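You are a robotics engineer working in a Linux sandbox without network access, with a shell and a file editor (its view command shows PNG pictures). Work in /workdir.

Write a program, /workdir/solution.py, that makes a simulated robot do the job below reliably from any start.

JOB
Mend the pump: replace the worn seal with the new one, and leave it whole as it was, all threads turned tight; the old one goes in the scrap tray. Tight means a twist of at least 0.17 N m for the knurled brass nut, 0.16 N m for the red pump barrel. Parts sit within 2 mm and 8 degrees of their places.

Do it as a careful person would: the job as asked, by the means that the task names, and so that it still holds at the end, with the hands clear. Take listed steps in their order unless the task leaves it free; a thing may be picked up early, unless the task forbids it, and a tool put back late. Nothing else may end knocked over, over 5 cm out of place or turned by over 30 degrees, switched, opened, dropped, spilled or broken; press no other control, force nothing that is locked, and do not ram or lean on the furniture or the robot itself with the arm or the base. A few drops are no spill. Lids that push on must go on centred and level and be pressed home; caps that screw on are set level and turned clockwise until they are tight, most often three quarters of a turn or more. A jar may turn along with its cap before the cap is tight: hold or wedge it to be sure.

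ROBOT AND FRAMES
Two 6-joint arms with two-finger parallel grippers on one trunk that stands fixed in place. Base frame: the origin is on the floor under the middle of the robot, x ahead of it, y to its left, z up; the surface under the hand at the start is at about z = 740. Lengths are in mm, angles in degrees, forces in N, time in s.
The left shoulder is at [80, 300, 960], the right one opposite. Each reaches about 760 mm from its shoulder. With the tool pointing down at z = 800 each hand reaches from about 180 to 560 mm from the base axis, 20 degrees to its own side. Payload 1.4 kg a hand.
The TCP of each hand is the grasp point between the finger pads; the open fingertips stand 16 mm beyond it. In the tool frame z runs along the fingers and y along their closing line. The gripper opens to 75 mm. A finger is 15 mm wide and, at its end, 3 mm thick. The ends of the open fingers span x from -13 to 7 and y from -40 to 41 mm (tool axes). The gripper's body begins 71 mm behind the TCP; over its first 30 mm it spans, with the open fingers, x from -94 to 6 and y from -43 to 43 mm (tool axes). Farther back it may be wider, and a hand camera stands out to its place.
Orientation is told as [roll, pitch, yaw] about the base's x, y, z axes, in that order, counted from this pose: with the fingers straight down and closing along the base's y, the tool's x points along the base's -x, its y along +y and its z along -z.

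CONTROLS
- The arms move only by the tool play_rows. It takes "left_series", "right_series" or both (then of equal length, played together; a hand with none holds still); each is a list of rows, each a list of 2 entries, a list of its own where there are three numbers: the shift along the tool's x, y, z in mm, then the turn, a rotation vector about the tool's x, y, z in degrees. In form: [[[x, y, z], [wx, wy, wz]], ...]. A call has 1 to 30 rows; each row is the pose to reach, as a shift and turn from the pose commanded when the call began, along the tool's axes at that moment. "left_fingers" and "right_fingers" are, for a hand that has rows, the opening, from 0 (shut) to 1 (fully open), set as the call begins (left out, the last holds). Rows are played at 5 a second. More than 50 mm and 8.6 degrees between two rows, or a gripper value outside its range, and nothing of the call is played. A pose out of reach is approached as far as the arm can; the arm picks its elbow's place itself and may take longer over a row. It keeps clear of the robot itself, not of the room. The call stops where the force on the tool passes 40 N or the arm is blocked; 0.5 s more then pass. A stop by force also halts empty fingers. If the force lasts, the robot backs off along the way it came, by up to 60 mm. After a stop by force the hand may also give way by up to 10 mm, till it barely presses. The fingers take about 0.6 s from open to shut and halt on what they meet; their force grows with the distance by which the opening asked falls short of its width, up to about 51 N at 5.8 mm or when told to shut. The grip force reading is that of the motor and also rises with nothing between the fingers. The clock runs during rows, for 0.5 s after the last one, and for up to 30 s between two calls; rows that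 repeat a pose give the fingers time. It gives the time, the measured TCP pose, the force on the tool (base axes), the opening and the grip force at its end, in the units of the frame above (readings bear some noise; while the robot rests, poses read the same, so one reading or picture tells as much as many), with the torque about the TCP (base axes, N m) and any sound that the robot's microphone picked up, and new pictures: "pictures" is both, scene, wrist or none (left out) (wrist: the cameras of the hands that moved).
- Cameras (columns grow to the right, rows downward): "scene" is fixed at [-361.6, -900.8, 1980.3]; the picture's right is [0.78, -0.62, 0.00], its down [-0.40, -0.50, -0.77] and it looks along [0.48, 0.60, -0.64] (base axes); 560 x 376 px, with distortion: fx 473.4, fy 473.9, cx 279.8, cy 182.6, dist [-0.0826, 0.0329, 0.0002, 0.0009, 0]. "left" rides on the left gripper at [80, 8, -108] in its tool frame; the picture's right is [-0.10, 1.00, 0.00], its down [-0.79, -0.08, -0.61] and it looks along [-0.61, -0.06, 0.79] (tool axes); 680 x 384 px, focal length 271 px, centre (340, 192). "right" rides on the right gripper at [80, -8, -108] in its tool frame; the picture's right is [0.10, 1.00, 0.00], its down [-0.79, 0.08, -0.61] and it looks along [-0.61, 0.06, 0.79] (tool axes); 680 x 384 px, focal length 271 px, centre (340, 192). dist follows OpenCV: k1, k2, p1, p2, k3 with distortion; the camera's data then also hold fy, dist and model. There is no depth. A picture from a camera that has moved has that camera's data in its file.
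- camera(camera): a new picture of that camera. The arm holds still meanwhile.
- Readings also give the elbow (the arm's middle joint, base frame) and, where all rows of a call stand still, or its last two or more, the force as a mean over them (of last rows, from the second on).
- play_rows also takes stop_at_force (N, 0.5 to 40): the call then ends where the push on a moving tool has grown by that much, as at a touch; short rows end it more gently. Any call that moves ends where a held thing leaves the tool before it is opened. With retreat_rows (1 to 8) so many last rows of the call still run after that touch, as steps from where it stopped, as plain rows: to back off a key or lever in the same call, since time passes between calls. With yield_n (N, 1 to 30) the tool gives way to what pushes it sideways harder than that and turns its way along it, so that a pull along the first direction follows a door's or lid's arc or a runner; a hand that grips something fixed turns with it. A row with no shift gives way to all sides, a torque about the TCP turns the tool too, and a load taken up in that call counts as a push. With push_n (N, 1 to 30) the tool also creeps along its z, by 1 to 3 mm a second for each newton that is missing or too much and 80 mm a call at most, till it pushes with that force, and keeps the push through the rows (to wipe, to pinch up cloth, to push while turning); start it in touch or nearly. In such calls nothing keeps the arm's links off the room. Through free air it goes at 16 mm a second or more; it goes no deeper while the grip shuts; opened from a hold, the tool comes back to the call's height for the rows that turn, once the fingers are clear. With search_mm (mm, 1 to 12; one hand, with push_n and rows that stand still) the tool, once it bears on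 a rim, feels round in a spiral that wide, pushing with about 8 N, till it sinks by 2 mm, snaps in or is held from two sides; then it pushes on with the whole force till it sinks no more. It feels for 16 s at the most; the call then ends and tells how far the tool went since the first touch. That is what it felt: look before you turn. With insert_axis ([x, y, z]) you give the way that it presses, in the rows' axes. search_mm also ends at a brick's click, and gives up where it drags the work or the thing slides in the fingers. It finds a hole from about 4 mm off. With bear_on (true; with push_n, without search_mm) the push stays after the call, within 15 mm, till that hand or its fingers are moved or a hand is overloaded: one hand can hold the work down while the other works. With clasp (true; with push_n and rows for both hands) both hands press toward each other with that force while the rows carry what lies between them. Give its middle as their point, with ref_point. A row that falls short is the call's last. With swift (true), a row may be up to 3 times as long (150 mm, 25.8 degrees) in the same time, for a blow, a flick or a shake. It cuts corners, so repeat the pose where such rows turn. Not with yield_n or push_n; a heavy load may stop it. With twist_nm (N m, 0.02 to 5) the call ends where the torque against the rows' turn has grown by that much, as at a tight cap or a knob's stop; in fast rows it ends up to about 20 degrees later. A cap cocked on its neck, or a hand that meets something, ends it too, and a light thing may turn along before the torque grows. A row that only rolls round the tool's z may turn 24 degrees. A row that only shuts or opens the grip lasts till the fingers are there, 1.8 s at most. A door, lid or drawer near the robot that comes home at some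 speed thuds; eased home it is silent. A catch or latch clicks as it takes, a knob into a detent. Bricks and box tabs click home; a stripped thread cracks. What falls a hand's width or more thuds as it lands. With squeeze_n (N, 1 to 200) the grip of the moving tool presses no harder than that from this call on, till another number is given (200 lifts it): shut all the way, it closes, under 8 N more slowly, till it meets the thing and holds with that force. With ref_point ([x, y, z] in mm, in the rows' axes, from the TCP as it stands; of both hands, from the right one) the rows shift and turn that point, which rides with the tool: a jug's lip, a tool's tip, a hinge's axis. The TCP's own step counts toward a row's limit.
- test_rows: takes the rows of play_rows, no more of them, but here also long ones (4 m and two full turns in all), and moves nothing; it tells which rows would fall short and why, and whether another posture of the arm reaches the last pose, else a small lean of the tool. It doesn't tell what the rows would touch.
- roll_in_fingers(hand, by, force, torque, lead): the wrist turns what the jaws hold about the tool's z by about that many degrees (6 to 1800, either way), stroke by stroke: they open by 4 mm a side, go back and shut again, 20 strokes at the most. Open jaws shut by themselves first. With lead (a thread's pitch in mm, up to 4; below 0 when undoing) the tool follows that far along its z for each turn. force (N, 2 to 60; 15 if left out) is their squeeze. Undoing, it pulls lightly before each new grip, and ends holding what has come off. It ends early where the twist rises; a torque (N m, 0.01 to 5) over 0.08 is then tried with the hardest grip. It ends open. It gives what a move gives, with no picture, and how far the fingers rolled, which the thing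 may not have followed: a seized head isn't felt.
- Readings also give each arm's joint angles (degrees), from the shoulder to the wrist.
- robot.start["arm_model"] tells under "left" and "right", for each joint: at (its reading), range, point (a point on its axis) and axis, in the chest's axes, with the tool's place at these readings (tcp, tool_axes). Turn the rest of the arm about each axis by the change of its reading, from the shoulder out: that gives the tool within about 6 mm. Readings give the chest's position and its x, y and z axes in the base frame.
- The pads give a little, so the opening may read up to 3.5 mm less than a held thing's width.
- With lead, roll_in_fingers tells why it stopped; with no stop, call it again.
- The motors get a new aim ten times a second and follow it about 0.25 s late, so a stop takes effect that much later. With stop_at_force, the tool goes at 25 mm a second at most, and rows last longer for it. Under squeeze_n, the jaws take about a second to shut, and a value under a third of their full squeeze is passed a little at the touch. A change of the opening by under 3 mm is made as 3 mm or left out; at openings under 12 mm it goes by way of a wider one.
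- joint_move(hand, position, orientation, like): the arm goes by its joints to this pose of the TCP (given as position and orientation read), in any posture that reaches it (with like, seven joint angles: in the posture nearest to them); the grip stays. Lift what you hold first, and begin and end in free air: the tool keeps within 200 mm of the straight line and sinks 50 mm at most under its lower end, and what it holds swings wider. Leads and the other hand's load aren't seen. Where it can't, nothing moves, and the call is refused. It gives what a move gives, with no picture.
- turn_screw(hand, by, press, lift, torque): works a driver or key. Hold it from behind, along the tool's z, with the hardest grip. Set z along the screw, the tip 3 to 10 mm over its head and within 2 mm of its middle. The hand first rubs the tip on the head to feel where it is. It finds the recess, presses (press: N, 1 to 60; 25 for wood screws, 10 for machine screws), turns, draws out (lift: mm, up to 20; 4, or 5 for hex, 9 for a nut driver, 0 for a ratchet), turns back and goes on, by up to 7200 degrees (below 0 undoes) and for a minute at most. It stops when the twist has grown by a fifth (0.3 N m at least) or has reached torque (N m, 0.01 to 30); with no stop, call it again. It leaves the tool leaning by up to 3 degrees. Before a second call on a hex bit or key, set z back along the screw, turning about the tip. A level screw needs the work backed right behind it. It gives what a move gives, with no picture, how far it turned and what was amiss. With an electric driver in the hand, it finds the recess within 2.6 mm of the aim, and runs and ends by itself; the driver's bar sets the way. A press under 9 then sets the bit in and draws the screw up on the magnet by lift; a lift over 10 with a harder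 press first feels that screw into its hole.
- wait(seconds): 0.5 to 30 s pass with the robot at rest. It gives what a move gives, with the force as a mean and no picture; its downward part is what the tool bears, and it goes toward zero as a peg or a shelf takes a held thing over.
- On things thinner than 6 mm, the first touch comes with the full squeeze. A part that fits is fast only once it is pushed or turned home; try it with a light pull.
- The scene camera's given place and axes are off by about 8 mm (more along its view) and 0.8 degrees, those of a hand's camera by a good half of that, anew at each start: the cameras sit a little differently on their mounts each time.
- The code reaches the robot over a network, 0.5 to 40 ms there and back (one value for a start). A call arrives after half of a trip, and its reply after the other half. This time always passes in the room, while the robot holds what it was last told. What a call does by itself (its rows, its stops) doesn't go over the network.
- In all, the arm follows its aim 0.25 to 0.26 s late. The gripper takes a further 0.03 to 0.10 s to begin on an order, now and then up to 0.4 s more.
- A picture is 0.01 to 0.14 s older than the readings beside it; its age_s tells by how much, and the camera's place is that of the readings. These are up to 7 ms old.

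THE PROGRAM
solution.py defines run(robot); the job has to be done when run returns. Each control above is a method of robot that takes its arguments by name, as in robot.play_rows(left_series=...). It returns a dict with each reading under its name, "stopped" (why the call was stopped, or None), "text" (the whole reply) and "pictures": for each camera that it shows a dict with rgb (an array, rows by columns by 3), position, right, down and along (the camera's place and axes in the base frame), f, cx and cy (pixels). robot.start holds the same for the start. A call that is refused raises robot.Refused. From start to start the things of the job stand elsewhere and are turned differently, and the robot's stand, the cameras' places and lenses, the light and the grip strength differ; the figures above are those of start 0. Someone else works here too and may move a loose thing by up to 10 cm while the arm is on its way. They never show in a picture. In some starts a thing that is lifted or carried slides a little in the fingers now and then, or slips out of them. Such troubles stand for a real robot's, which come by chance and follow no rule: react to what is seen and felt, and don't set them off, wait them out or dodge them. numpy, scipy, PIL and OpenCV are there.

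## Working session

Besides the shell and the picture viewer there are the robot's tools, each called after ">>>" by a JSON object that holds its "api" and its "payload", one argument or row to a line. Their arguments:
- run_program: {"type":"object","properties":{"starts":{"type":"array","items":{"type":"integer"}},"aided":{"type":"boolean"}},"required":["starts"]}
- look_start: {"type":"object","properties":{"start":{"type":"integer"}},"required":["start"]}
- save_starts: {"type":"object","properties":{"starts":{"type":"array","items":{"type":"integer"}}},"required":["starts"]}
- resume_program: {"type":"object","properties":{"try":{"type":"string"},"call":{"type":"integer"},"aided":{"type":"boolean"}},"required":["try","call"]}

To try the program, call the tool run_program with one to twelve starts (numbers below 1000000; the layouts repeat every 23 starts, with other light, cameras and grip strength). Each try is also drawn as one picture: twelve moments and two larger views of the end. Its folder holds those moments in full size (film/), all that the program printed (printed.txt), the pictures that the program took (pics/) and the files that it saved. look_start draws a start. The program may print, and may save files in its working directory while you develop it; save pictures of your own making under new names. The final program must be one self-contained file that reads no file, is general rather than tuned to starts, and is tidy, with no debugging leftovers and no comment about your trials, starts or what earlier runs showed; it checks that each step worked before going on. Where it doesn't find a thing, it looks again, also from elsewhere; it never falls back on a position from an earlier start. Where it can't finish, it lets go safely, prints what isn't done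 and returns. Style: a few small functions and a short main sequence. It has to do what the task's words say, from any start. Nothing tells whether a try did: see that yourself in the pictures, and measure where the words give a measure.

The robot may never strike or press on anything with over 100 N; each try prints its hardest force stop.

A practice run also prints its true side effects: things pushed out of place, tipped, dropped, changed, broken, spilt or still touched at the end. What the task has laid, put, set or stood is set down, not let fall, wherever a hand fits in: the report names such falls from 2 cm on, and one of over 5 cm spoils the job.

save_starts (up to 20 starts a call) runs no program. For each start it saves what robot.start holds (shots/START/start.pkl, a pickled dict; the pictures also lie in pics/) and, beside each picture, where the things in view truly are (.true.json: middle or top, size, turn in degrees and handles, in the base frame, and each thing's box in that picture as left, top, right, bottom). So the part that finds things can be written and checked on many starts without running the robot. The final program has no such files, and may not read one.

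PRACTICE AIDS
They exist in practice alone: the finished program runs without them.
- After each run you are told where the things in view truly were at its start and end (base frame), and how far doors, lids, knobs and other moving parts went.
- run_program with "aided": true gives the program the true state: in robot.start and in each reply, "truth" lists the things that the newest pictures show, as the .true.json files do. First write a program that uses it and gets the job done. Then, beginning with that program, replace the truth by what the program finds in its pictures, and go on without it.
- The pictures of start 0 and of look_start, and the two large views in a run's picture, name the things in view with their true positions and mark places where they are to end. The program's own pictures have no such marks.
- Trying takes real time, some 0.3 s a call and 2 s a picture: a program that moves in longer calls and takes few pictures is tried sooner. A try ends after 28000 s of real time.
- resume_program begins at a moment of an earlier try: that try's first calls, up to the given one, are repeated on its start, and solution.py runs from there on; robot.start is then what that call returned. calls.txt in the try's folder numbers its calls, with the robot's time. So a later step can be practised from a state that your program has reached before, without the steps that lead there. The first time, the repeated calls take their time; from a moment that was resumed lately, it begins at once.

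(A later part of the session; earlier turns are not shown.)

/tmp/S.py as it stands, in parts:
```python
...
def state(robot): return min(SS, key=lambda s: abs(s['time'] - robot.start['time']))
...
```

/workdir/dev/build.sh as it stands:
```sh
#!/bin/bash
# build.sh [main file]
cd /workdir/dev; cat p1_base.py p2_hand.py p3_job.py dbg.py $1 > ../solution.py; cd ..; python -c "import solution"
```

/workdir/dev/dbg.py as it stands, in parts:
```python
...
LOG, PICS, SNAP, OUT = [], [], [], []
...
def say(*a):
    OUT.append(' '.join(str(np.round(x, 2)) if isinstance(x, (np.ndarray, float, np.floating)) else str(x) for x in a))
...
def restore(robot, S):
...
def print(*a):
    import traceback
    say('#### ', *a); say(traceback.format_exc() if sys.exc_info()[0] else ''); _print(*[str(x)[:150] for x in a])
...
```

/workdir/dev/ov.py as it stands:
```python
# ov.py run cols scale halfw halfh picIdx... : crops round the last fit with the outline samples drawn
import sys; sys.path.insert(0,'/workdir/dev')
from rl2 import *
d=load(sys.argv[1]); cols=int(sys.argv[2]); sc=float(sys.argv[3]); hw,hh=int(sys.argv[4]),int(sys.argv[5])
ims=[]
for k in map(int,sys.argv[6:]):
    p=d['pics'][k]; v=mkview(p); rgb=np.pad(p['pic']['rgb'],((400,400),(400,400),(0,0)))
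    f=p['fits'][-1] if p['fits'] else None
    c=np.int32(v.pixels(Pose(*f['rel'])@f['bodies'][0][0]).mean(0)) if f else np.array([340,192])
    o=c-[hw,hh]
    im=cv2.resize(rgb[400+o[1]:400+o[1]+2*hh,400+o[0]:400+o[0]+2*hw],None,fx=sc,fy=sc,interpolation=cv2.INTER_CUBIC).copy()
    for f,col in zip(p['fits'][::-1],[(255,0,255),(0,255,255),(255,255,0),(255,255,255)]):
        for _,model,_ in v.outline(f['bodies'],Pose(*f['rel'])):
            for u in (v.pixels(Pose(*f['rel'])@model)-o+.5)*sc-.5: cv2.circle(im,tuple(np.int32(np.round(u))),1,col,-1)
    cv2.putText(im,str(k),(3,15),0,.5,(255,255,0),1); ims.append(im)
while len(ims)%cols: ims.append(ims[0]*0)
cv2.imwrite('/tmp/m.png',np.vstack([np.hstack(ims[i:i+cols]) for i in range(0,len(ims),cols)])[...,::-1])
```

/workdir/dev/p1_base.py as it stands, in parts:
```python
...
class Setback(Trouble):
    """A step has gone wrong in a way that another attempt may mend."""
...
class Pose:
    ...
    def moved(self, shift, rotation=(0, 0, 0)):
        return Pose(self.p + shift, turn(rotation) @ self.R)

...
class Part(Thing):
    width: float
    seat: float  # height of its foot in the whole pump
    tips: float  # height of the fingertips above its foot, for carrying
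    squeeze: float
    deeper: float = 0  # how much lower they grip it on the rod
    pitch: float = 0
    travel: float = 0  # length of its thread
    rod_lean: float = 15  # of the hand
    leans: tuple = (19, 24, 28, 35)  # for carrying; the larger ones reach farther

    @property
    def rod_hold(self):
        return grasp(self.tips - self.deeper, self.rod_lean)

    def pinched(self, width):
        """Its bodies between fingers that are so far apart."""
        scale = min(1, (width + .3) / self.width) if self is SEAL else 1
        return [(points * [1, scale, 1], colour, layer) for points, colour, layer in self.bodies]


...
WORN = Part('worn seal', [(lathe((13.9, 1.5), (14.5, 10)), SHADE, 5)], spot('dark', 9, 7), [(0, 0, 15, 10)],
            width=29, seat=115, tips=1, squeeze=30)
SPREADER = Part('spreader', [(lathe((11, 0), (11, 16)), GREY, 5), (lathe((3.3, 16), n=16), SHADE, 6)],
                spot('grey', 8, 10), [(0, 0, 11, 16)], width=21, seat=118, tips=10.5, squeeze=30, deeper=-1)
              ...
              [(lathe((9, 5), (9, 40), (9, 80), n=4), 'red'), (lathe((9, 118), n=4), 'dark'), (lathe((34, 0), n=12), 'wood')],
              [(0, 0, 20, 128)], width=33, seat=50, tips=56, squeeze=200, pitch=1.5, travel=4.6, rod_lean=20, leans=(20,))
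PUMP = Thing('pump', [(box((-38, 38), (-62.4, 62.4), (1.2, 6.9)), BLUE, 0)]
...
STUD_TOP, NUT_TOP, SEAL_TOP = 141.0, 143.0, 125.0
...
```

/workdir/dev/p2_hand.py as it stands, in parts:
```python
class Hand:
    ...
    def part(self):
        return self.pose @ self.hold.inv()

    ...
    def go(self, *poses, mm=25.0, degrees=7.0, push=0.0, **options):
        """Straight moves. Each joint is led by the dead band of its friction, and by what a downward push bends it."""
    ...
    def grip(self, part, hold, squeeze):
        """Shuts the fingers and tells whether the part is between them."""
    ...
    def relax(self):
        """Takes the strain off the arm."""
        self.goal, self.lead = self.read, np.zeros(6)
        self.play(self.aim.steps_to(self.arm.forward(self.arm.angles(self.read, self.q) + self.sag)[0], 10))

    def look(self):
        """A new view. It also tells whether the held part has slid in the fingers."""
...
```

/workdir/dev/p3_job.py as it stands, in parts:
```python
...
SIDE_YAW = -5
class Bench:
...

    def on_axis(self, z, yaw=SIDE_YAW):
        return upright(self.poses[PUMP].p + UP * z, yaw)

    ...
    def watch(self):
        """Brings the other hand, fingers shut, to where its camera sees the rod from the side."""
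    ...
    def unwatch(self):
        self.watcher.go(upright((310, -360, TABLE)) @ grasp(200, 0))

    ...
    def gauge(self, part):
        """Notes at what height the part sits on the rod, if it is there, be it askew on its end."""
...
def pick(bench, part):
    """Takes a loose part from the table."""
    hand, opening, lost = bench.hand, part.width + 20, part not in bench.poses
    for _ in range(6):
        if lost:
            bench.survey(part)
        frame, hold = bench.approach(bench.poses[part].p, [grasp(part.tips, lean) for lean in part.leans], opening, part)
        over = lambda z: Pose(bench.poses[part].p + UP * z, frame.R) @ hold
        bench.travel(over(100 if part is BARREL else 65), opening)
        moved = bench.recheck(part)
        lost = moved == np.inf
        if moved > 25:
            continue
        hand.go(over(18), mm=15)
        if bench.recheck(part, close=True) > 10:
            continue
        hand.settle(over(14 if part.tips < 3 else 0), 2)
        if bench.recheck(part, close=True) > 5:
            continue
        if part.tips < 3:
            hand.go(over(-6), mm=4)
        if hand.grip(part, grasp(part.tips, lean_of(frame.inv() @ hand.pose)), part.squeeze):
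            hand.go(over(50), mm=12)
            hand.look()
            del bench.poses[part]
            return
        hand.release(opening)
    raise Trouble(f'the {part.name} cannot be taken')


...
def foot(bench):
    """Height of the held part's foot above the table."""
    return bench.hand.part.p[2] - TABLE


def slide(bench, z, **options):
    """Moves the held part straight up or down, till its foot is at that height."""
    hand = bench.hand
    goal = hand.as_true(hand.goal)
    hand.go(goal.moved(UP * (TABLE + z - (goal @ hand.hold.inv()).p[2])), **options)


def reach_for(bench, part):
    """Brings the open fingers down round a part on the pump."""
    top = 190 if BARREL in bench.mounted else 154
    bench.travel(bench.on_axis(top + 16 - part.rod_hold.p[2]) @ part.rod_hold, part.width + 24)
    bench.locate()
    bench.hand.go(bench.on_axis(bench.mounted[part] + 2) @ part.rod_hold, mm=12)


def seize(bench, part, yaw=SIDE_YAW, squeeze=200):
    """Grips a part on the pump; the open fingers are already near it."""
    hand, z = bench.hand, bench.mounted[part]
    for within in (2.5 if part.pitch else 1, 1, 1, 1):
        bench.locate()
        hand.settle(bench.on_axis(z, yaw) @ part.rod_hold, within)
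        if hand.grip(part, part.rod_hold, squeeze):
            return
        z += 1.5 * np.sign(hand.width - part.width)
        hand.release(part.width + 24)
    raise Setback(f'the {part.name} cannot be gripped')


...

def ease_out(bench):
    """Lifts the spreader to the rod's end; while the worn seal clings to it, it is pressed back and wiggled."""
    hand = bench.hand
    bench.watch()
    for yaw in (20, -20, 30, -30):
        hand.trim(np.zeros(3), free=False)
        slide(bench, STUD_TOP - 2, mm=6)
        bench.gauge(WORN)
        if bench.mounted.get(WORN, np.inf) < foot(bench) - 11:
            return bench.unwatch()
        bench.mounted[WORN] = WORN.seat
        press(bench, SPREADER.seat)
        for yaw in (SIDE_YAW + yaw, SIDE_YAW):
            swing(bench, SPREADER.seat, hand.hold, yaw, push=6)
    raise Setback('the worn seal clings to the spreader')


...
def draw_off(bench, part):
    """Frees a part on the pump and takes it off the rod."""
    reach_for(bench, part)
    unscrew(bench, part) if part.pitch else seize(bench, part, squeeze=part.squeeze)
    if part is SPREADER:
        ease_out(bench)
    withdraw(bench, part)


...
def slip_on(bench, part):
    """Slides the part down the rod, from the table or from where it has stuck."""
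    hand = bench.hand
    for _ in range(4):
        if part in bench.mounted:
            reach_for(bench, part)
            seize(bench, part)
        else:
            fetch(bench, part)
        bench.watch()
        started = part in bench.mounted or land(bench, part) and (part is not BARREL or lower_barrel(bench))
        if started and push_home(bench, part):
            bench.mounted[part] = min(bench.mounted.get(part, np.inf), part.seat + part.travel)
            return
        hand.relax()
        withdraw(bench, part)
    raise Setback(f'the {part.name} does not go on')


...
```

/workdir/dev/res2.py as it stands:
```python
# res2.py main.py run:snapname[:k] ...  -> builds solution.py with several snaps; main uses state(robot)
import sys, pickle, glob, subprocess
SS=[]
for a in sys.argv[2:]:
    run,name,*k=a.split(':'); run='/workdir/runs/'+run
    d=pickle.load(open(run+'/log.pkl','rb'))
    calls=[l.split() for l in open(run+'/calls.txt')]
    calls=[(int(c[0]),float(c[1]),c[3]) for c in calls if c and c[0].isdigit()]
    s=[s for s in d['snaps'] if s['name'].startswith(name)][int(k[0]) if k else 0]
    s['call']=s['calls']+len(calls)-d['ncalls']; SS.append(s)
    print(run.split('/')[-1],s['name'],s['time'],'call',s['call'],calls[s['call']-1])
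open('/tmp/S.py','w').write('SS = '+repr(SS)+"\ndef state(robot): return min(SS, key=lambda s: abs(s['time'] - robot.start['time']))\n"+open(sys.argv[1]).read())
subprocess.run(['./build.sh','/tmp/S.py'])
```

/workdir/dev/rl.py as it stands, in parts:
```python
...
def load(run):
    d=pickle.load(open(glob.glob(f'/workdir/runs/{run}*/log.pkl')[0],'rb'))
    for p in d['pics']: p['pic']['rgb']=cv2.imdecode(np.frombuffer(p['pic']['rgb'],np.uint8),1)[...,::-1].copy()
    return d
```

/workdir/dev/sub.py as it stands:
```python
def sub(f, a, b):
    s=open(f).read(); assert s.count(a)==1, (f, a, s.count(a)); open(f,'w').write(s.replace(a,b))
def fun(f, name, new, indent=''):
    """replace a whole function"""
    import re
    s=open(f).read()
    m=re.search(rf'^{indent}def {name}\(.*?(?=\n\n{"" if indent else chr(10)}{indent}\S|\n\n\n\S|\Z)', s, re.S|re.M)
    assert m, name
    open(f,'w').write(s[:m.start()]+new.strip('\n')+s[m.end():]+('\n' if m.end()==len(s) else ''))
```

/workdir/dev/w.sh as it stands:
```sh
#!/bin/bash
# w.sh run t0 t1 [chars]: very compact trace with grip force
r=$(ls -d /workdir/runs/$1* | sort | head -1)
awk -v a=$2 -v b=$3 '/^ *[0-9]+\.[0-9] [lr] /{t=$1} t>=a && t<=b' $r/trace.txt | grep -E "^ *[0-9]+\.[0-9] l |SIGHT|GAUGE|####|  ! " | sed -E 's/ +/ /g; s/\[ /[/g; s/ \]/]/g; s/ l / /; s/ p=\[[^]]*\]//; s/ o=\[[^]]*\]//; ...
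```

>>> {"api": "resume_program", "payload": {
  "try": "036_start5",
  "call": 334,
  "aided": true
}}

```text
start 5: the program ran to its end; ended at 1394 s after 624 calls; force stops 1, the hardest at 40 N; side effects: pp seal is still touched; picture: runs/041_start5/film.png
truly, at the start (base frame, mm): new seal middle [371.0, 50.0, 745.0], turned -133.0 degrees; red pump barrel middle [477.0, 55.0, 854.0], turned -90.0 degrees; scrap top [423.0, -151.0, 744.0], turned 79.0 degrees; brush wheel middle [437.0, -340.0, 756.0], turned -75.0 degrees; black handle middle [470.0, -230.0, 751.0], turned -86.0 degrees; paddle wheel middle [512.0, -285.0, 756.0], turned -100.0 degrees; brush wheel middle [517.0, -350.0, 756.0], turned -84.0 degrees; scrap tray middle [423.0, -151.0, 751.0], turned 79.0 degrees; front orange clip middle [432.0, -483.0, 776.0], turned to 80.0 degrees (shut 0.0, open 80.0); blue cleaner tub middle [461.0, -475.0, 764.0], turned -90.0 degrees; back orange clip middle [512.0, -483.0, 776.0], turned to 80.0 degrees (shut 0.0, open 80.0); yellow sponge middle [437.0, -600.0, 767.0], turned -76.0 degrees; leaflet middle [726.0, -475.0, 873.0], turned -90.0 degrees; leaflet middle [659.0, 21.0, 873.0], turned -86.0 degrees; clear cleaner lid middle [517.0, -665.0, 758.0], turned -87.0 degrees
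truly, at the end (base frame, mm): new seal middle [479.0, 54.0, 912.0], turned 52.0 degrees; white spreader middle [306.0, -10.0, 748.0], turned -136.0 degrees; knurled brass nut middle [282.0, 56.0, 744.0], turned -21.0 degrees; red pump barrel middle [389.0, 323.0, 804.0], turned 83.0 degrees; worn seal middle [435.0, -162.0, 749.0], turned -137.0 degrees; scrap top [423.0, -151.0, 744.0], turned 79.0 degrees; leaflet middle [659.0, 21.0, 873.0], turned -86.0 degrees; scrap tray middle [423.0, -151.0, 751.0], turned 79.0 degrees; black handle middle [470.0, -230.0, 751.0], turned -86.0 degrees; paddle wheel middle [512.0, -285.0, 756.0], turned -100.0 degrees; brush wheel middle [517.0, -350.0, 756.0], turned -84.0 degrees; brush wheel middle [437.0, -340.0, 756.0], turned -75.0 degrees; blue cleaner tub middle [461.0, -475.0, 764.0], turned -90.0 degrees; leaflet middle [726.0, -475.0, 873.0], turned -90.0 degrees
truly, parts that move: front orange clip turns from 0 (shut) to 80 (open) degrees: 80 at the start, 80 to 80 on the way, 80 at the end; back orange clip turns from 0 (shut) to 80 (open) degrees: 80 at the start, 80 to 80 on the way, 80 at the end
the new seal slipped from the fingers
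real 1383 cpu 32 pics 262 last land new seal
```

>>> {"api": "resume_program", "payload": {
  "try": "036_start9",
  "call": 193,
  "aided": true
}}

```text
start 9: the program ran to its end; ended at 713 s after 347 calls; force stops 0; side effects: none; picture: runs/042_start9/film.png
truly, at the start (base frame, mm): new seal middle [450.0, -93.0, 745.0], turned -74.0 degrees; red pump barrel middle [477.0, 105.0, 854.0], turned -90.0 degrees; scrap top [366.0, 78.0, 744.0], turned -177.0 degrees; brush wheel middle [437.0, -290.0, 756.0], turned -75.0 degrees; front orange clip middle [432.0, -433.0, 776.0], turned to 80.0 degrees (shut 0.0, open 80.0); brush wheel middle [517.0, -300.0, 756.0], turned -84.0 degrees; paddle wheel middle [512.0, -235.0, 756.0], turned -100.0 degrees; blue cleaner tub middle [461.0, -425.0, 764.0], turned -90.0 degrees; black handle middle [470.0, -180.0, 751.0], turned -86.0 degrees; back orange clip middle [512.0, -433.0, 776.0], turned to 80.0 degrees (shut 0.0, open 80.0); scrap tray middle [366.0, 78.0, 751.0], turned -177.0 degrees; yellow sponge middle [437.0, -550.0, 767.0], turned -76.0 degrees; leaflet middle [726.0, -425.0, 873.0], turned -90.0 degrees; leaflet middle [664.0, 54.0, 873.0], turned -83.0 degrees; clear cleaner lid middle [517.0, -615.0, 758.0], turned -87.0 degrees
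truly, at the end (base frame, mm): new seal middle [450.0, -93.0, 745.0], turned -74.0 degrees; white spreader middle [477.0, 105.0, 866.0], turned -89.0 degrees; knurled brass nut middle [289.0, 174.0, 744.0], turned -86.0 degrees; red pump barrel middle [388.0, 353.0, 804.0], turned -6.0 degrees; worn seal middle [477.0, 105.0, 860.0], turned -89.0 degrees; scrap top [366.0, 78.0, 744.0], turned -177.0 degrees; scrap tray middle [366.0, 78.0, 751.0], turned -177.0 degrees; leaflet middle [664.0, 54.0, 873.0], turned -83.0 degrees; black handle middle [470.0, -180.0, 751.0], turned -86.0 degrees; paddle wheel middle [512.0, -235.0, 756.0], turned -100.0 degrees; brush wheel middle [517.0, -300.0, 756.0], turned -84.0 degrees; leaflet middle [726.0, -425.0, 873.0], turned -90.0 degrees
truly, parts that move: front orange clip turns from 0 (shut) to 80 (open) degrees: 80 at the start, 80 to 80 on the way, 80 at the end; back orange clip turns from 0 (shut) to 80 (open) degrees: 80 at the start, 80 to 80 on the way, 80 at the end
the worn seal clings to the spreader
the worn seal clings to the spreader
the worn seal clings to the spreader
real 945 cpu 31 pics 162 last ease_out
```

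```bash
cd /workdir/dev; grep -E "RESULT|####|GAUGE|heard" ../runs/041_start5/trace.txt ../runs/042_start9/trace.txt -h | sed -E 's/ +/ /g' | cut -c1-130
```

```text
 ! heard: thud | stopped in row 11 (left hand): the held thing left the tool; the commanded pose is now the measured one
#### the new seal slipped from the fingers
RESULT 1 True w 27.3 ([476.0, 55.0, 882.0], 137.0, 178) from 734.9 took 20
RESULT 2 True w 26.9 ([476.0, 55.0, 879.0], 132.0, 177) from 806.2 took 32
RESULT 3 True w 26.9 ([477.0, 55.0, 881.0], 68.0, 177) from 906.8 took 31
RESULT 4 True w 26.9 ([478.0, 56.0, 880.0], 70.0, 177) from 986.4 took 26
RESULT 5 True w 26.9 ([476.0, 55.0, 881.0], 70.0, 178) from 1059.3 took 18
RESULT 6 True w 26.9 ([476.0, 55.0, 880.0], 70.0, 178) from 1124.5 took 24
RESULT 7 True w 27.7 ([477.0, 55.0, 880.0], 55.0, 178) from 1198.8 took 34
RESULT 8 True w 27.3 ([478.0, 54.0, 882.0], 63.0, 178) from 1283.7 took 21
RESULT 9 True w 27.7 ([477.0, 55.0, 881.0], 52.0, 178) from 1359.4 took 32
 GAUGE worn seal 125.49 truth ([477.0, 105.0, 871.0], -90.0, 0)
 GAUGE worn seal 126.21 truth ([476.0, 105.0, 872.0], -89.0, 0)
 GAUGE worn seal 126.02 truth ([477.0, 105.0, 871.0], -90.0, 0)
 GAUGE worn seal 126.47 truth ([476.0, 105.0, 872.0], -88.0, 0)
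#### the worn seal clings to the spreader
 ease_out(bench); say('RESULT free', dz, foot(bench), bench.mounted[WORN])
 GAUGE worn seal 129.76 truth ([477.0, 105.0, 876.0], -90.0, 1)
 GAUGE worn seal 130.42 truth ([477.0, 105.0, 876.0], -90.0, 1)
 GAUGE worn seal 132.08 truth ([477.0, 106.0, 878.0], -91.0, 1)
 GAUGE worn seal 129.58 truth ([476.0, 105.0, 876.0], -90.0, 1)
#### the worn seal clings to the spreader
 ease_out(bench); say('RESULT free', dz, foot(bench), bench.mounted[WORN])
 GAUGE worn seal 126.68 truth ([477.0, 105.0, 872.0], -90.0, 0)
 GAUGE worn seal 124.19 truth ([476.0, 105.0, 869.0], -89.0, 0)
 GAUGE worn seal 126.79 truth ([476.0, 105.0, 871.0], -89.0, 0)
 GAUGE worn seal 124.48 truth ([476.0, 105.0, 869.0], -88.0, 0)
#### the worn seal clings to the spreader
 ease_out(bench); say('RESULT free', dz, foot(bench), bench.mounted[WORN])
```

```bash
cd /workdir/dev; grep -n "passed its limit" -B2 ../runs/041_start5/trace.txt | sed -E 's/ +/ /g' | cut -c1-200; ./w.sh 041_start5 621 700; python - <<'E'
import pickle
d=pickle.load(open('/workdir/runs/042_start9/log.pkl','rb')); last=None; out=[]
for k,p in enumerate(d['pics']):
    T=p['truth']
    if 'spreader' in T and 'worn seal' in T and 'gauge' in p['tag']:
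        s=(round(T['spreader'][0][2])-748,int(T['spreader'][1]),T['spreader'][2],round(T['worn seal'][0][2])-745,int(T['worn seal'][1]),T['worn seal'][2])
        if s!=last: out.append((k,*s)); last=s
print(*out)
E
./w.sh 042_start9 375 420
```

```text
843-1186.8 l go<pick<fetch p=[319.2 133.3 758.4] o=[ 0.4 -19.1 -93.7] miss=[-0.4 -0.6 -9. ] F=[-3.6, 2.5, 11.6] Tz=-0.13 w=48.0 g=0.5
844-1187.6 l grip<pick<fetch p=[317.4 133.8 758.5] o=[ -0.1 -19.2 -93.4] miss=[0. 0. 0.] F=[0.7, -0.4, 0.3] Tz=-0.01 w=23.8 g=2.9
845: ! stopped in row 1 (left hand): the force on the tool passed its limit at 40 N (the readings are from after the stop); the commanded pose is now the measured one
 621.1 restore F-0.7 w40.6 g0| 622.6 go F2.2 w40.6 g0| 626.1 go F2.7 w47.6 g0| 627.6 go F2.5 w47.6 g0| 630.8 settle F0.0 w47.6 g0| 633.9 settle F-0.5 w47.6 g0| 635.5 go F4.4 w47.6 g0| 637.5 grip F4.3 w17.6 g11| 639.1 grip F2.7 w16.8 g13| 640.7 go F-1.9 w19.9 g5 z49.8| 642.4 go F-1.1 w20.3 g5 z164.8| 646.1 go F-0.7 w20.3 g5 z163.4| 647.6 go F-4.8 w20.3 g5 z162.1| 652.0 go F1.5 w20.3 g5 z215.3| 652.9 go F0.5 w20.3 g5 z215.3| 656.0 go F-0.1 w20.3 g5 z233.6| 657.1 go F1.1 w20.3 g6 z234.5| 662.0 go F-0.1 w20.3 g5 z33.7| 665.1 go F4.1 w20.3 g5 z-1.3| 666.4 relax F-1.5 w20.3 g5 z-1.3| 667.3 release F0.5 w40.2 g0| 669.1 go F-3.0 w40.6 g0| 670.5 go F-3.4 w40.6 g0| 673.0 go F2.5 w48.4 g0| 674.5 go F3.2 w48.4 g0| 677.6 settle F-1.3 w48.4 g0| 680.8 settle F-0.5 w48.4 g0| 682.6 go F6.8 w48.4 g0| 688.3 grip F3.1 w25.7 g1| 689.0 grip F4.0 w25.7 g1| 690.5 go F-2.5 w25.7 g2 z51.8| 692.1 go F-3.4 w25.7 g1 z164.5| 696.0 go F0.3 w0.0 g43 z175.5| ! heard: thud | stopped in row 11 (left hand): the held thing left the tool|#### the new seal slipped from the fingers| 697.9 release F-1.4 w47.6 g0| 698.8 go F0.7 w47.6 g0|

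(4, 129, -90, 0, 126, -90, 0) (16, 130, -89, 0, 127, -89, 0) (28, 129, -90, 0, 126, -90, 0) (40, 130, -88, 0, 127, -88, 0) (59, 134, -90, 1, 131, -90, 1) (83, 136, -91, 1, 133, -91, 1) (95, 134, -90, 1, 131, -90, 1) (110, 130, -90, 0, 127, -90, 0) (124, 127, -89, 0, 124, -89, 0) (136, 129, -89, 0, 126, -89, 0) (148, 127, -88, 0, 124, -88, 0)
 376.6 settle F-1.3 w44.6 g0| 379.8 settle F0.4 w44.6 g0| 381.5 grip F1.1 w20.6 g30| 388.4 trim F0.3 w20.6 g30 z122.| 389.6 go F-4.5 w20.6 g30 z133.4| GAUGE worn seal 125.4 T 477, 105, 871 t0| 391.0 go F2.5 w20.6 g30 z129.5| S [-0.9 0.5 132.1] T 477, 106, 877 t0| 394.6 trim F1.6 w20.6 g31 z132.9| 395.3 go F1.7 w20.6 g30 z131.2| S [-1.1 0.2 131.3] T 477, 105, 876 t1| 399 trim F1.3 w20.6 g31 z132.1| 399.8 go F5.4 w20.6 g30 z129.8| S [-0.8 0.5 128.4] T 477, 105, 873 t1| 403.5 trim F-0.2 w20.6 g30 z128.1| 404.2 go F1.2 w20.6 g31 z127.7| 405.1 go F0.7 w20.6 g31 z127.9| 406.6 go F6.7 w20.6 g31 z120.1| 407.9 go F8.4 w20.6 g31 z120.6| 411.1 trim F3.2 w20.6 g30 z122.4| 412.4 go F-6.8 w20.6 g31 z134.8| GAUGE worn seal 126.2 T 476, 105, 872 t0| 413.9 go F5.4 w20.6 g30 z130.4| S [-1.2 0.3 131.7] T 477, 105, 876 t0| 417.6 trim F0.3 w20.6 g30 z131.9| 418.3 go F4.7 w20.6 g30 z129.3| S [-1.1 0.5 128.4] T 477, 105, 873 t0|
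```

```bash
cd /workdir/dev; cat > e29.py <<'E'
def tell(bench, label):
    hand = bench.hand; r = hand.robot.last; F = r['left_force']; bench.watcher.look(); t = PICS[-1]['truth']
    a, b = t.get('spreader'), t.get('worn seal')
    say('TELL', label, 'F', F, a and (a[0][2] - 748, a[2]), b and (b[0][2] - 745, b[2]))
    return a and b and a[0][2] - b[0][2] > 11
def main(robot):
    S = state(robot); bench = restore(robot, S); hand = bench.hand
    reach_for(bench, SPREADER); seize(bench, SPREADER, squeeze=200); bench.watch()
    at = lambda z, shift=(0, 0, 0), rot=(0, 0, 0): bench.on_axis(z).moved(np.array(shift), rot) @ hand.hold
    for label, shift, rot in METHODS:
        if 'rock' in label:
            hand.go(*[at(117, (0, 0, 0), np.array(rot) * k) for k in (1, 1, -1, -1, .6, .6, -.6, -.6, 0)], push=4); tell(bench, label); rot = (0, 0, 0)
        hand.go(at(118, shift, rot), mm=6); tell(bench, label + ' low')
        hand.go(at(139, shift, rot), mm=6)
        if tell(bench, label + ' high'): break
        hand.go(at(130), at(114), mm=4, push=6); tell(bench, 'back')
METHODS = [('plain', (0, 0, 0), (0, 0, 0)), ('rock y', (0, 0, 0), (0, 6, 0)), ('rock x', (0, 0, 0), (6, 0, 0)), ('side x', (-14, 0, 0), (0, 0, 0)), ('side y', (0, 14, 0), (0, 0, 0)), ('tilt y', (0, 0, 0), (0, -6, 0)), ('tilt x', (0, 0, 0), (6, 0, 0))]
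E
python res2.py e29.py "036_start9:take_off spreader"; python - <<'E'
import pickle
d=pickle.load(open('/workdir/runs/041_start5/log.pkl','rb'))
print([(k,p['t'],p['tag'][:12]) for k,p in enumerate(d['pics']) if 630<p['t']<735 and ('pick' in p['tag'])])
E
```

```text
036_start9 take_off spreader 364.4 call 193 (193, 364.4, 'camera')
[(2, 633.9, 'recheck<pick'), (3, 640.7, 'pick<fetch'), (9, 673.0, 'recheck<pick'), (10, 674.5, 'recheck<pick'), (11, 680.8, 'recheck<pick'), (12, 690.5, 'pick<fetch'), (13, 701.9, 'recheck<pick'), (14, 706.7, 'recheck<pick'), (15, 708.1, 'recheck<pick'), (16, 717.6, 'recheck<pick'), (17, 727.4, 'pick<fetch')]
```

>>> {"api": "resume_program", "payload": {
  "try": "036_start9",
  "call": 193,
  "aided": true
}}

```text
start 9: the program ran to its end; ended at 401 s after 33 calls; force stops 0; side effects: pp spreader is still touched; picture: runs/043_start9/film.png
truly, at the start (base frame, mm): new seal middle [450.0, -93.0, 745.0], turned -74.0 degrees; red pump barrel middle [477.0, 105.0, 854.0], turned -90.0 degrees; scrap top [366.0, 78.0, 744.0], turned -177.0 degrees; brush wheel middle [437.0, -290.0, 756.0], turned -75.0 degrees; front orange clip middle [432.0, -433.0, 776.0], turned to 80.0 degrees (shut 0.0, open 80.0); brush wheel middle [517.0, -300.0, 756.0], turned -84.0 degrees; paddle wheel middle [512.0, -235.0, 756.0], turned -100.0 degrees; blue cleaner tub middle [461.0, -425.0, 764.0], turned -90.0 degrees; black handle middle [470.0, -180.0, 751.0], turned -86.0 degrees; back orange clip middle [512.0, -433.0, 776.0], turned to 80.0 degrees (shut 0.0, open 80.0); scrap tray middle [366.0, 78.0, 751.0], turned -177.0 degrees; yellow sponge middle [437.0, -550.0, 767.0], turned -76.0 degrees; leaflet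 middle [726.0, -425.0, 873.0], turned -90.0 degrees; leaflet middle [664.0, 54.0, 873.0], turned -83.0 degrees; clear cleaner lid middle [517.0, -615.0, 758.0], turned -87.0 degrees
truly, at the end (base frame, mm): new seal middle [450.0, -93.0, 745.0], turned -74.0 degrees; white spreader middle [478.0, 105.0, 882.0], turned -88.0 degrees; knurled brass nut middle [289.0, 174.0, 744.0], turned -86.0 degrees; red pump barrel middle [388.0, 353.0, 804.0], turned -6.0 degrees; worn seal middle [477.0, 105.0, 860.0], turned -89.0 degrees; scrap top [366.0, 78.0, 744.0], turned -177.0 degrees; scrap tray middle [366.0, 78.0, 751.0], turned -177.0 degrees; leaflet middle [664.0, 54.0, 873.0], turned -83.0 degrees; black handle middle [470.0, -180.0, 751.0], turned -86.0 degrees; paddle wheel middle [512.0, -235.0, 756.0], turned -100.0 degrees; brush wheel middle [517.0, -300.0, 756.0], turned -84.0 degrees; leaflet middle [726.0, -425.0, 873.0], turned -90.0 degrees
truly, parts that move: front orange clip turns from 0 (shut) to 80 (open) degrees: 80 at the start, 80 to 80 on the way, 80 at the end; back orange clip turns from 0 (shut) to 80 (open) degrees: 80 at the start, 80 to 80 on the way, 80 at the end
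real 61 cpu 1 pics 14 last []
```

```bash
cd /workdir/dev; grep -hE "TELL|####|  ! " ../runs/043_start9/trace.txt | cut -c1-120
```

```text
TELL plain low F [1.2, -1.5, 0.3] (118.0, 0) (115.0, 0)
TELL plain high F [-3.6, 2.0, -4.0] (131.0, 1) (128.0, 0)
TELL back F [4.1, -2.5, 9.7] (118.0, 0) (115.0, 0)
TELL rock y F [-4.4, 1.3, 2.8] (118.0, 1) (115.0, 1)
TELL rock y low F [-11.2, 4.6, -3.4] (118.0, 2) (115.0, 2)
TELL rock y high F [-2.7, 1.5, -4.8] (131.0, 2) (128.0, 2)
TELL back F [6.8, -2.7, 10.9] (118.0, 2) (115.0, 1)
TELL rock x F [-8.7, 5.2, 1.1] (118.0, 1) (115.0, 1)
TELL rock x low F [-8.3, 6.4, -2.3] (120.0, 1) (115.0, 1)
TELL rock x high F [-3.6, 1.8, -5.1] (134.0, 1) (115.0, 1)
```

```bash
cd /workdir/dev; sed -i "s/^METHODS.*/METHODS = [('rock x', (0, 0, 0), (6, 0, 0)), ('rock x', (0, 0, 0), (6, 0, 0)), ('tilt x', (0, 0, 0), (6, 0, 0)), ('side x', (-14, 0, 0), (0, 0, 0)), ('side y', (0, 14, 0), (0, 0, 0))]/" e29.py; python res2.py e29.py "036_start9:take_off spreader"; python ov.py 041_start5 4 2.5 55 50 2 3 11 12 14 15 16 17
```

```text
036_start9 take_off spreader 364.4 call 193 (193, 364.4, 'camera')
```

>>> {"api": "resume_program", "payload": {
  "try": "036_start9",
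  "call": 193,
  "aided": true
}}

```text
start 9: the program ran to its end; ended at 396 s after 27 calls; force stops 0; side effects: pp spreader is still touched; picture: runs/044_start9/film.png
truly, at the start (base frame, mm): new seal middle [450.0, -93.0, 745.0], turned -74.0 degrees; red pump barrel middle [477.0, 105.0, 854.0], turned -90.0 degrees; scrap top [366.0, 78.0, 744.0], turned -177.0 degrees; brush wheel middle [437.0, -290.0, 756.0], turned -75.0 degrees; front orange clip middle [432.0, -433.0, 776.0], turned to 80.0 degrees (shut 0.0, open 80.0); brush wheel middle [517.0, -300.0, 756.0], turned -84.0 degrees; paddle wheel middle [512.0, -235.0, 756.0], turned -100.0 degrees; blue cleaner tub middle [461.0, -425.0, 764.0], turned -90.0 degrees; black handle middle [470.0, -180.0, 751.0], turned -86.0 degrees; back orange clip middle [512.0, -433.0, 776.0], turned to 80.0 degrees (shut 0.0, open 80.0); scrap tray middle [366.0, 78.0, 751.0], turned -177.0 degrees; yellow sponge middle [437.0, -550.0, 767.0], turned -76.0 degrees; leaflet middle [726.0, -425.0, 873.0], turned -90.0 degrees; leaflet middle [664.0, 54.0, 873.0], turned -83.0 degrees; clear cleaner lid middle [517.0, -615.0, 758.0], turned -87.0 degrees
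truly, at the end (base frame, mm): new seal middle [450.0, -93.0, 745.0], turned -74.0 degrees; white spreader middle [477.0, 105.0, 882.0], turned -89.0 degrees; knurled brass nut middle [289.0, 174.0, 744.0], turned -86.0 degrees; red pump barrel middle [388.0, 353.0, 804.0], turned -6.0 degrees; worn seal middle [477.0, 105.0, 860.0], turned -89.0 degrees; scrap top [366.0, 78.0, 744.0], turned -177.0 degrees; scrap tray middle [366.0, 78.0, 751.0], turned -177.0 degrees; leaflet middle [664.0, 54.0, 873.0], turned -83.0 degrees; black handle middle [470.0, -180.0, 751.0], turned -86.0 degrees; paddle wheel middle [512.0, -235.0, 756.0], turned -100.0 degrees; brush wheel middle [517.0, -300.0, 756.0], turned -84.0 degrees; leaflet middle [726.0, -425.0, 873.0], turned -90.0 degrees
truly, parts that move: front orange clip turns from 0 (shut) to 80 (open) degrees: 80 at the start, 80 to 80 on the way, 80 at the end; back orange clip turns from 0 (shut) to 80 (open) degrees: 80 at the start, 80 to 80 on the way, 80 at the end
real 45 cpu 1 pics 11 last []
```

```bash
cd /workdir/dev; grep -hE "TELL|####|  ! " ../runs/044_start9/trace.txt | cut -c1-120
```

```text
TELL rock x F [-9.5, 5.2, 1.4] (118.0, 1) (115.0, 1)
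TELL rock x low F [-5.8, 3.3, -0.6] (118.0, 1) (115.0, 1)
TELL rock x high F [-2.2, 2.8, -4.5] (130.0, 1) (127.0, 1)
TELL back F [5.9, -3.0, 11.6] (118.0, 1) (115.0, 1)
TELL rock x F [-5.8, 3.7, 2.1] (118.0, 0) (115.0, 0)
TELL rock x low F [1.8, 1.2, 0.2] (118.0, 0) (115.0, 0)
TELL rock x high F [-2.1, 2.3, -2.9] (134.0, 1) (115.0, 0)
```

View /tmp/m.png

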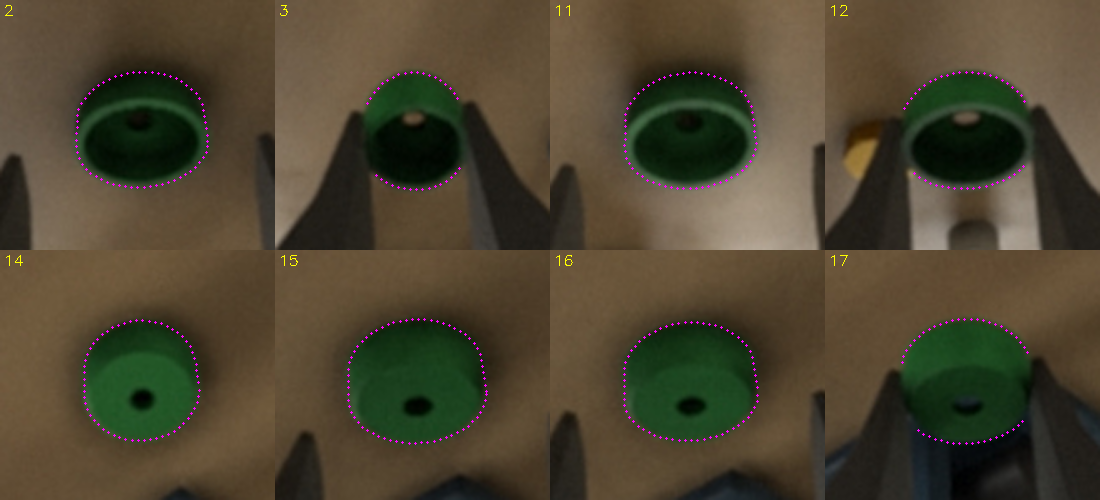

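```bash
cd /workdir/dev; python - <<'E'
from sub import *
f='p1_base.py'
sub(f,"    squeeze: float\n","    squeeze: float = 200\n")
s=open(f).read(); s=s.replace(", squeeze=30","").replace(", squeeze=200, pitch",", pitch"); open(f,'w').write(s)
f='p3_job.py'
fun(f,'ease_out','''
def ease_out(bench):
    """Lifts the spreader to the rod's end; while the worn seal clings to it, it is pressed back and rocked."""
    hand, seat = bench.hand, bench.on_axis(SPREADER.seat - 2)
    bench.watch()
    for tilt in (6, 7, 8, 9):
        slide(bench, STUD_TOP - 2, mm=6)
        bench.gauge(WORN)
        if bench.mounted.get(WORN, np.inf) < foot(bench) - 11:
            return bench.unwatch()
        bench.mounted[WORN] = WORN.seat
        hand.go(seat @ hand.hold, mm=4, push=8)
        hand.go(*[seat.moved(0, (tilt * k, 0, 0)) @ hand.hold for k in (1, 1, -1, -1, 1, 1, -.6, -.6, 0)], push=4)
    raise Setback('the worn seal clings to the spreader')
''')
sub(f,"seize(bench, part, squeeze=part.squeeze)","seize(bench, part)")
sub(f,"yaw=SIDE_YAW, squeeze=200):","yaw=SIDE_YAW):")
sub(f,"hand.grip(part, part.rod_hold, squeeze)","hand.grip(part, part.rod_hold, 200)")
sub(f,"""            hand.go(over(-6), mm=4)
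""","""            hand.go(over(-6), mm=4)
            hand.relax()
""")
E
./build.sh; python mock.py 0 22
```

```text
0 {'Stopped: the new seal does not stay in the fingers'} t 527 calls 275 pics 92 unreached set() {} 3
22 {'Stopped: the new seal does not stay in the fingers'} t 537 calls 275 pics 92 unreached set() {} 3
```

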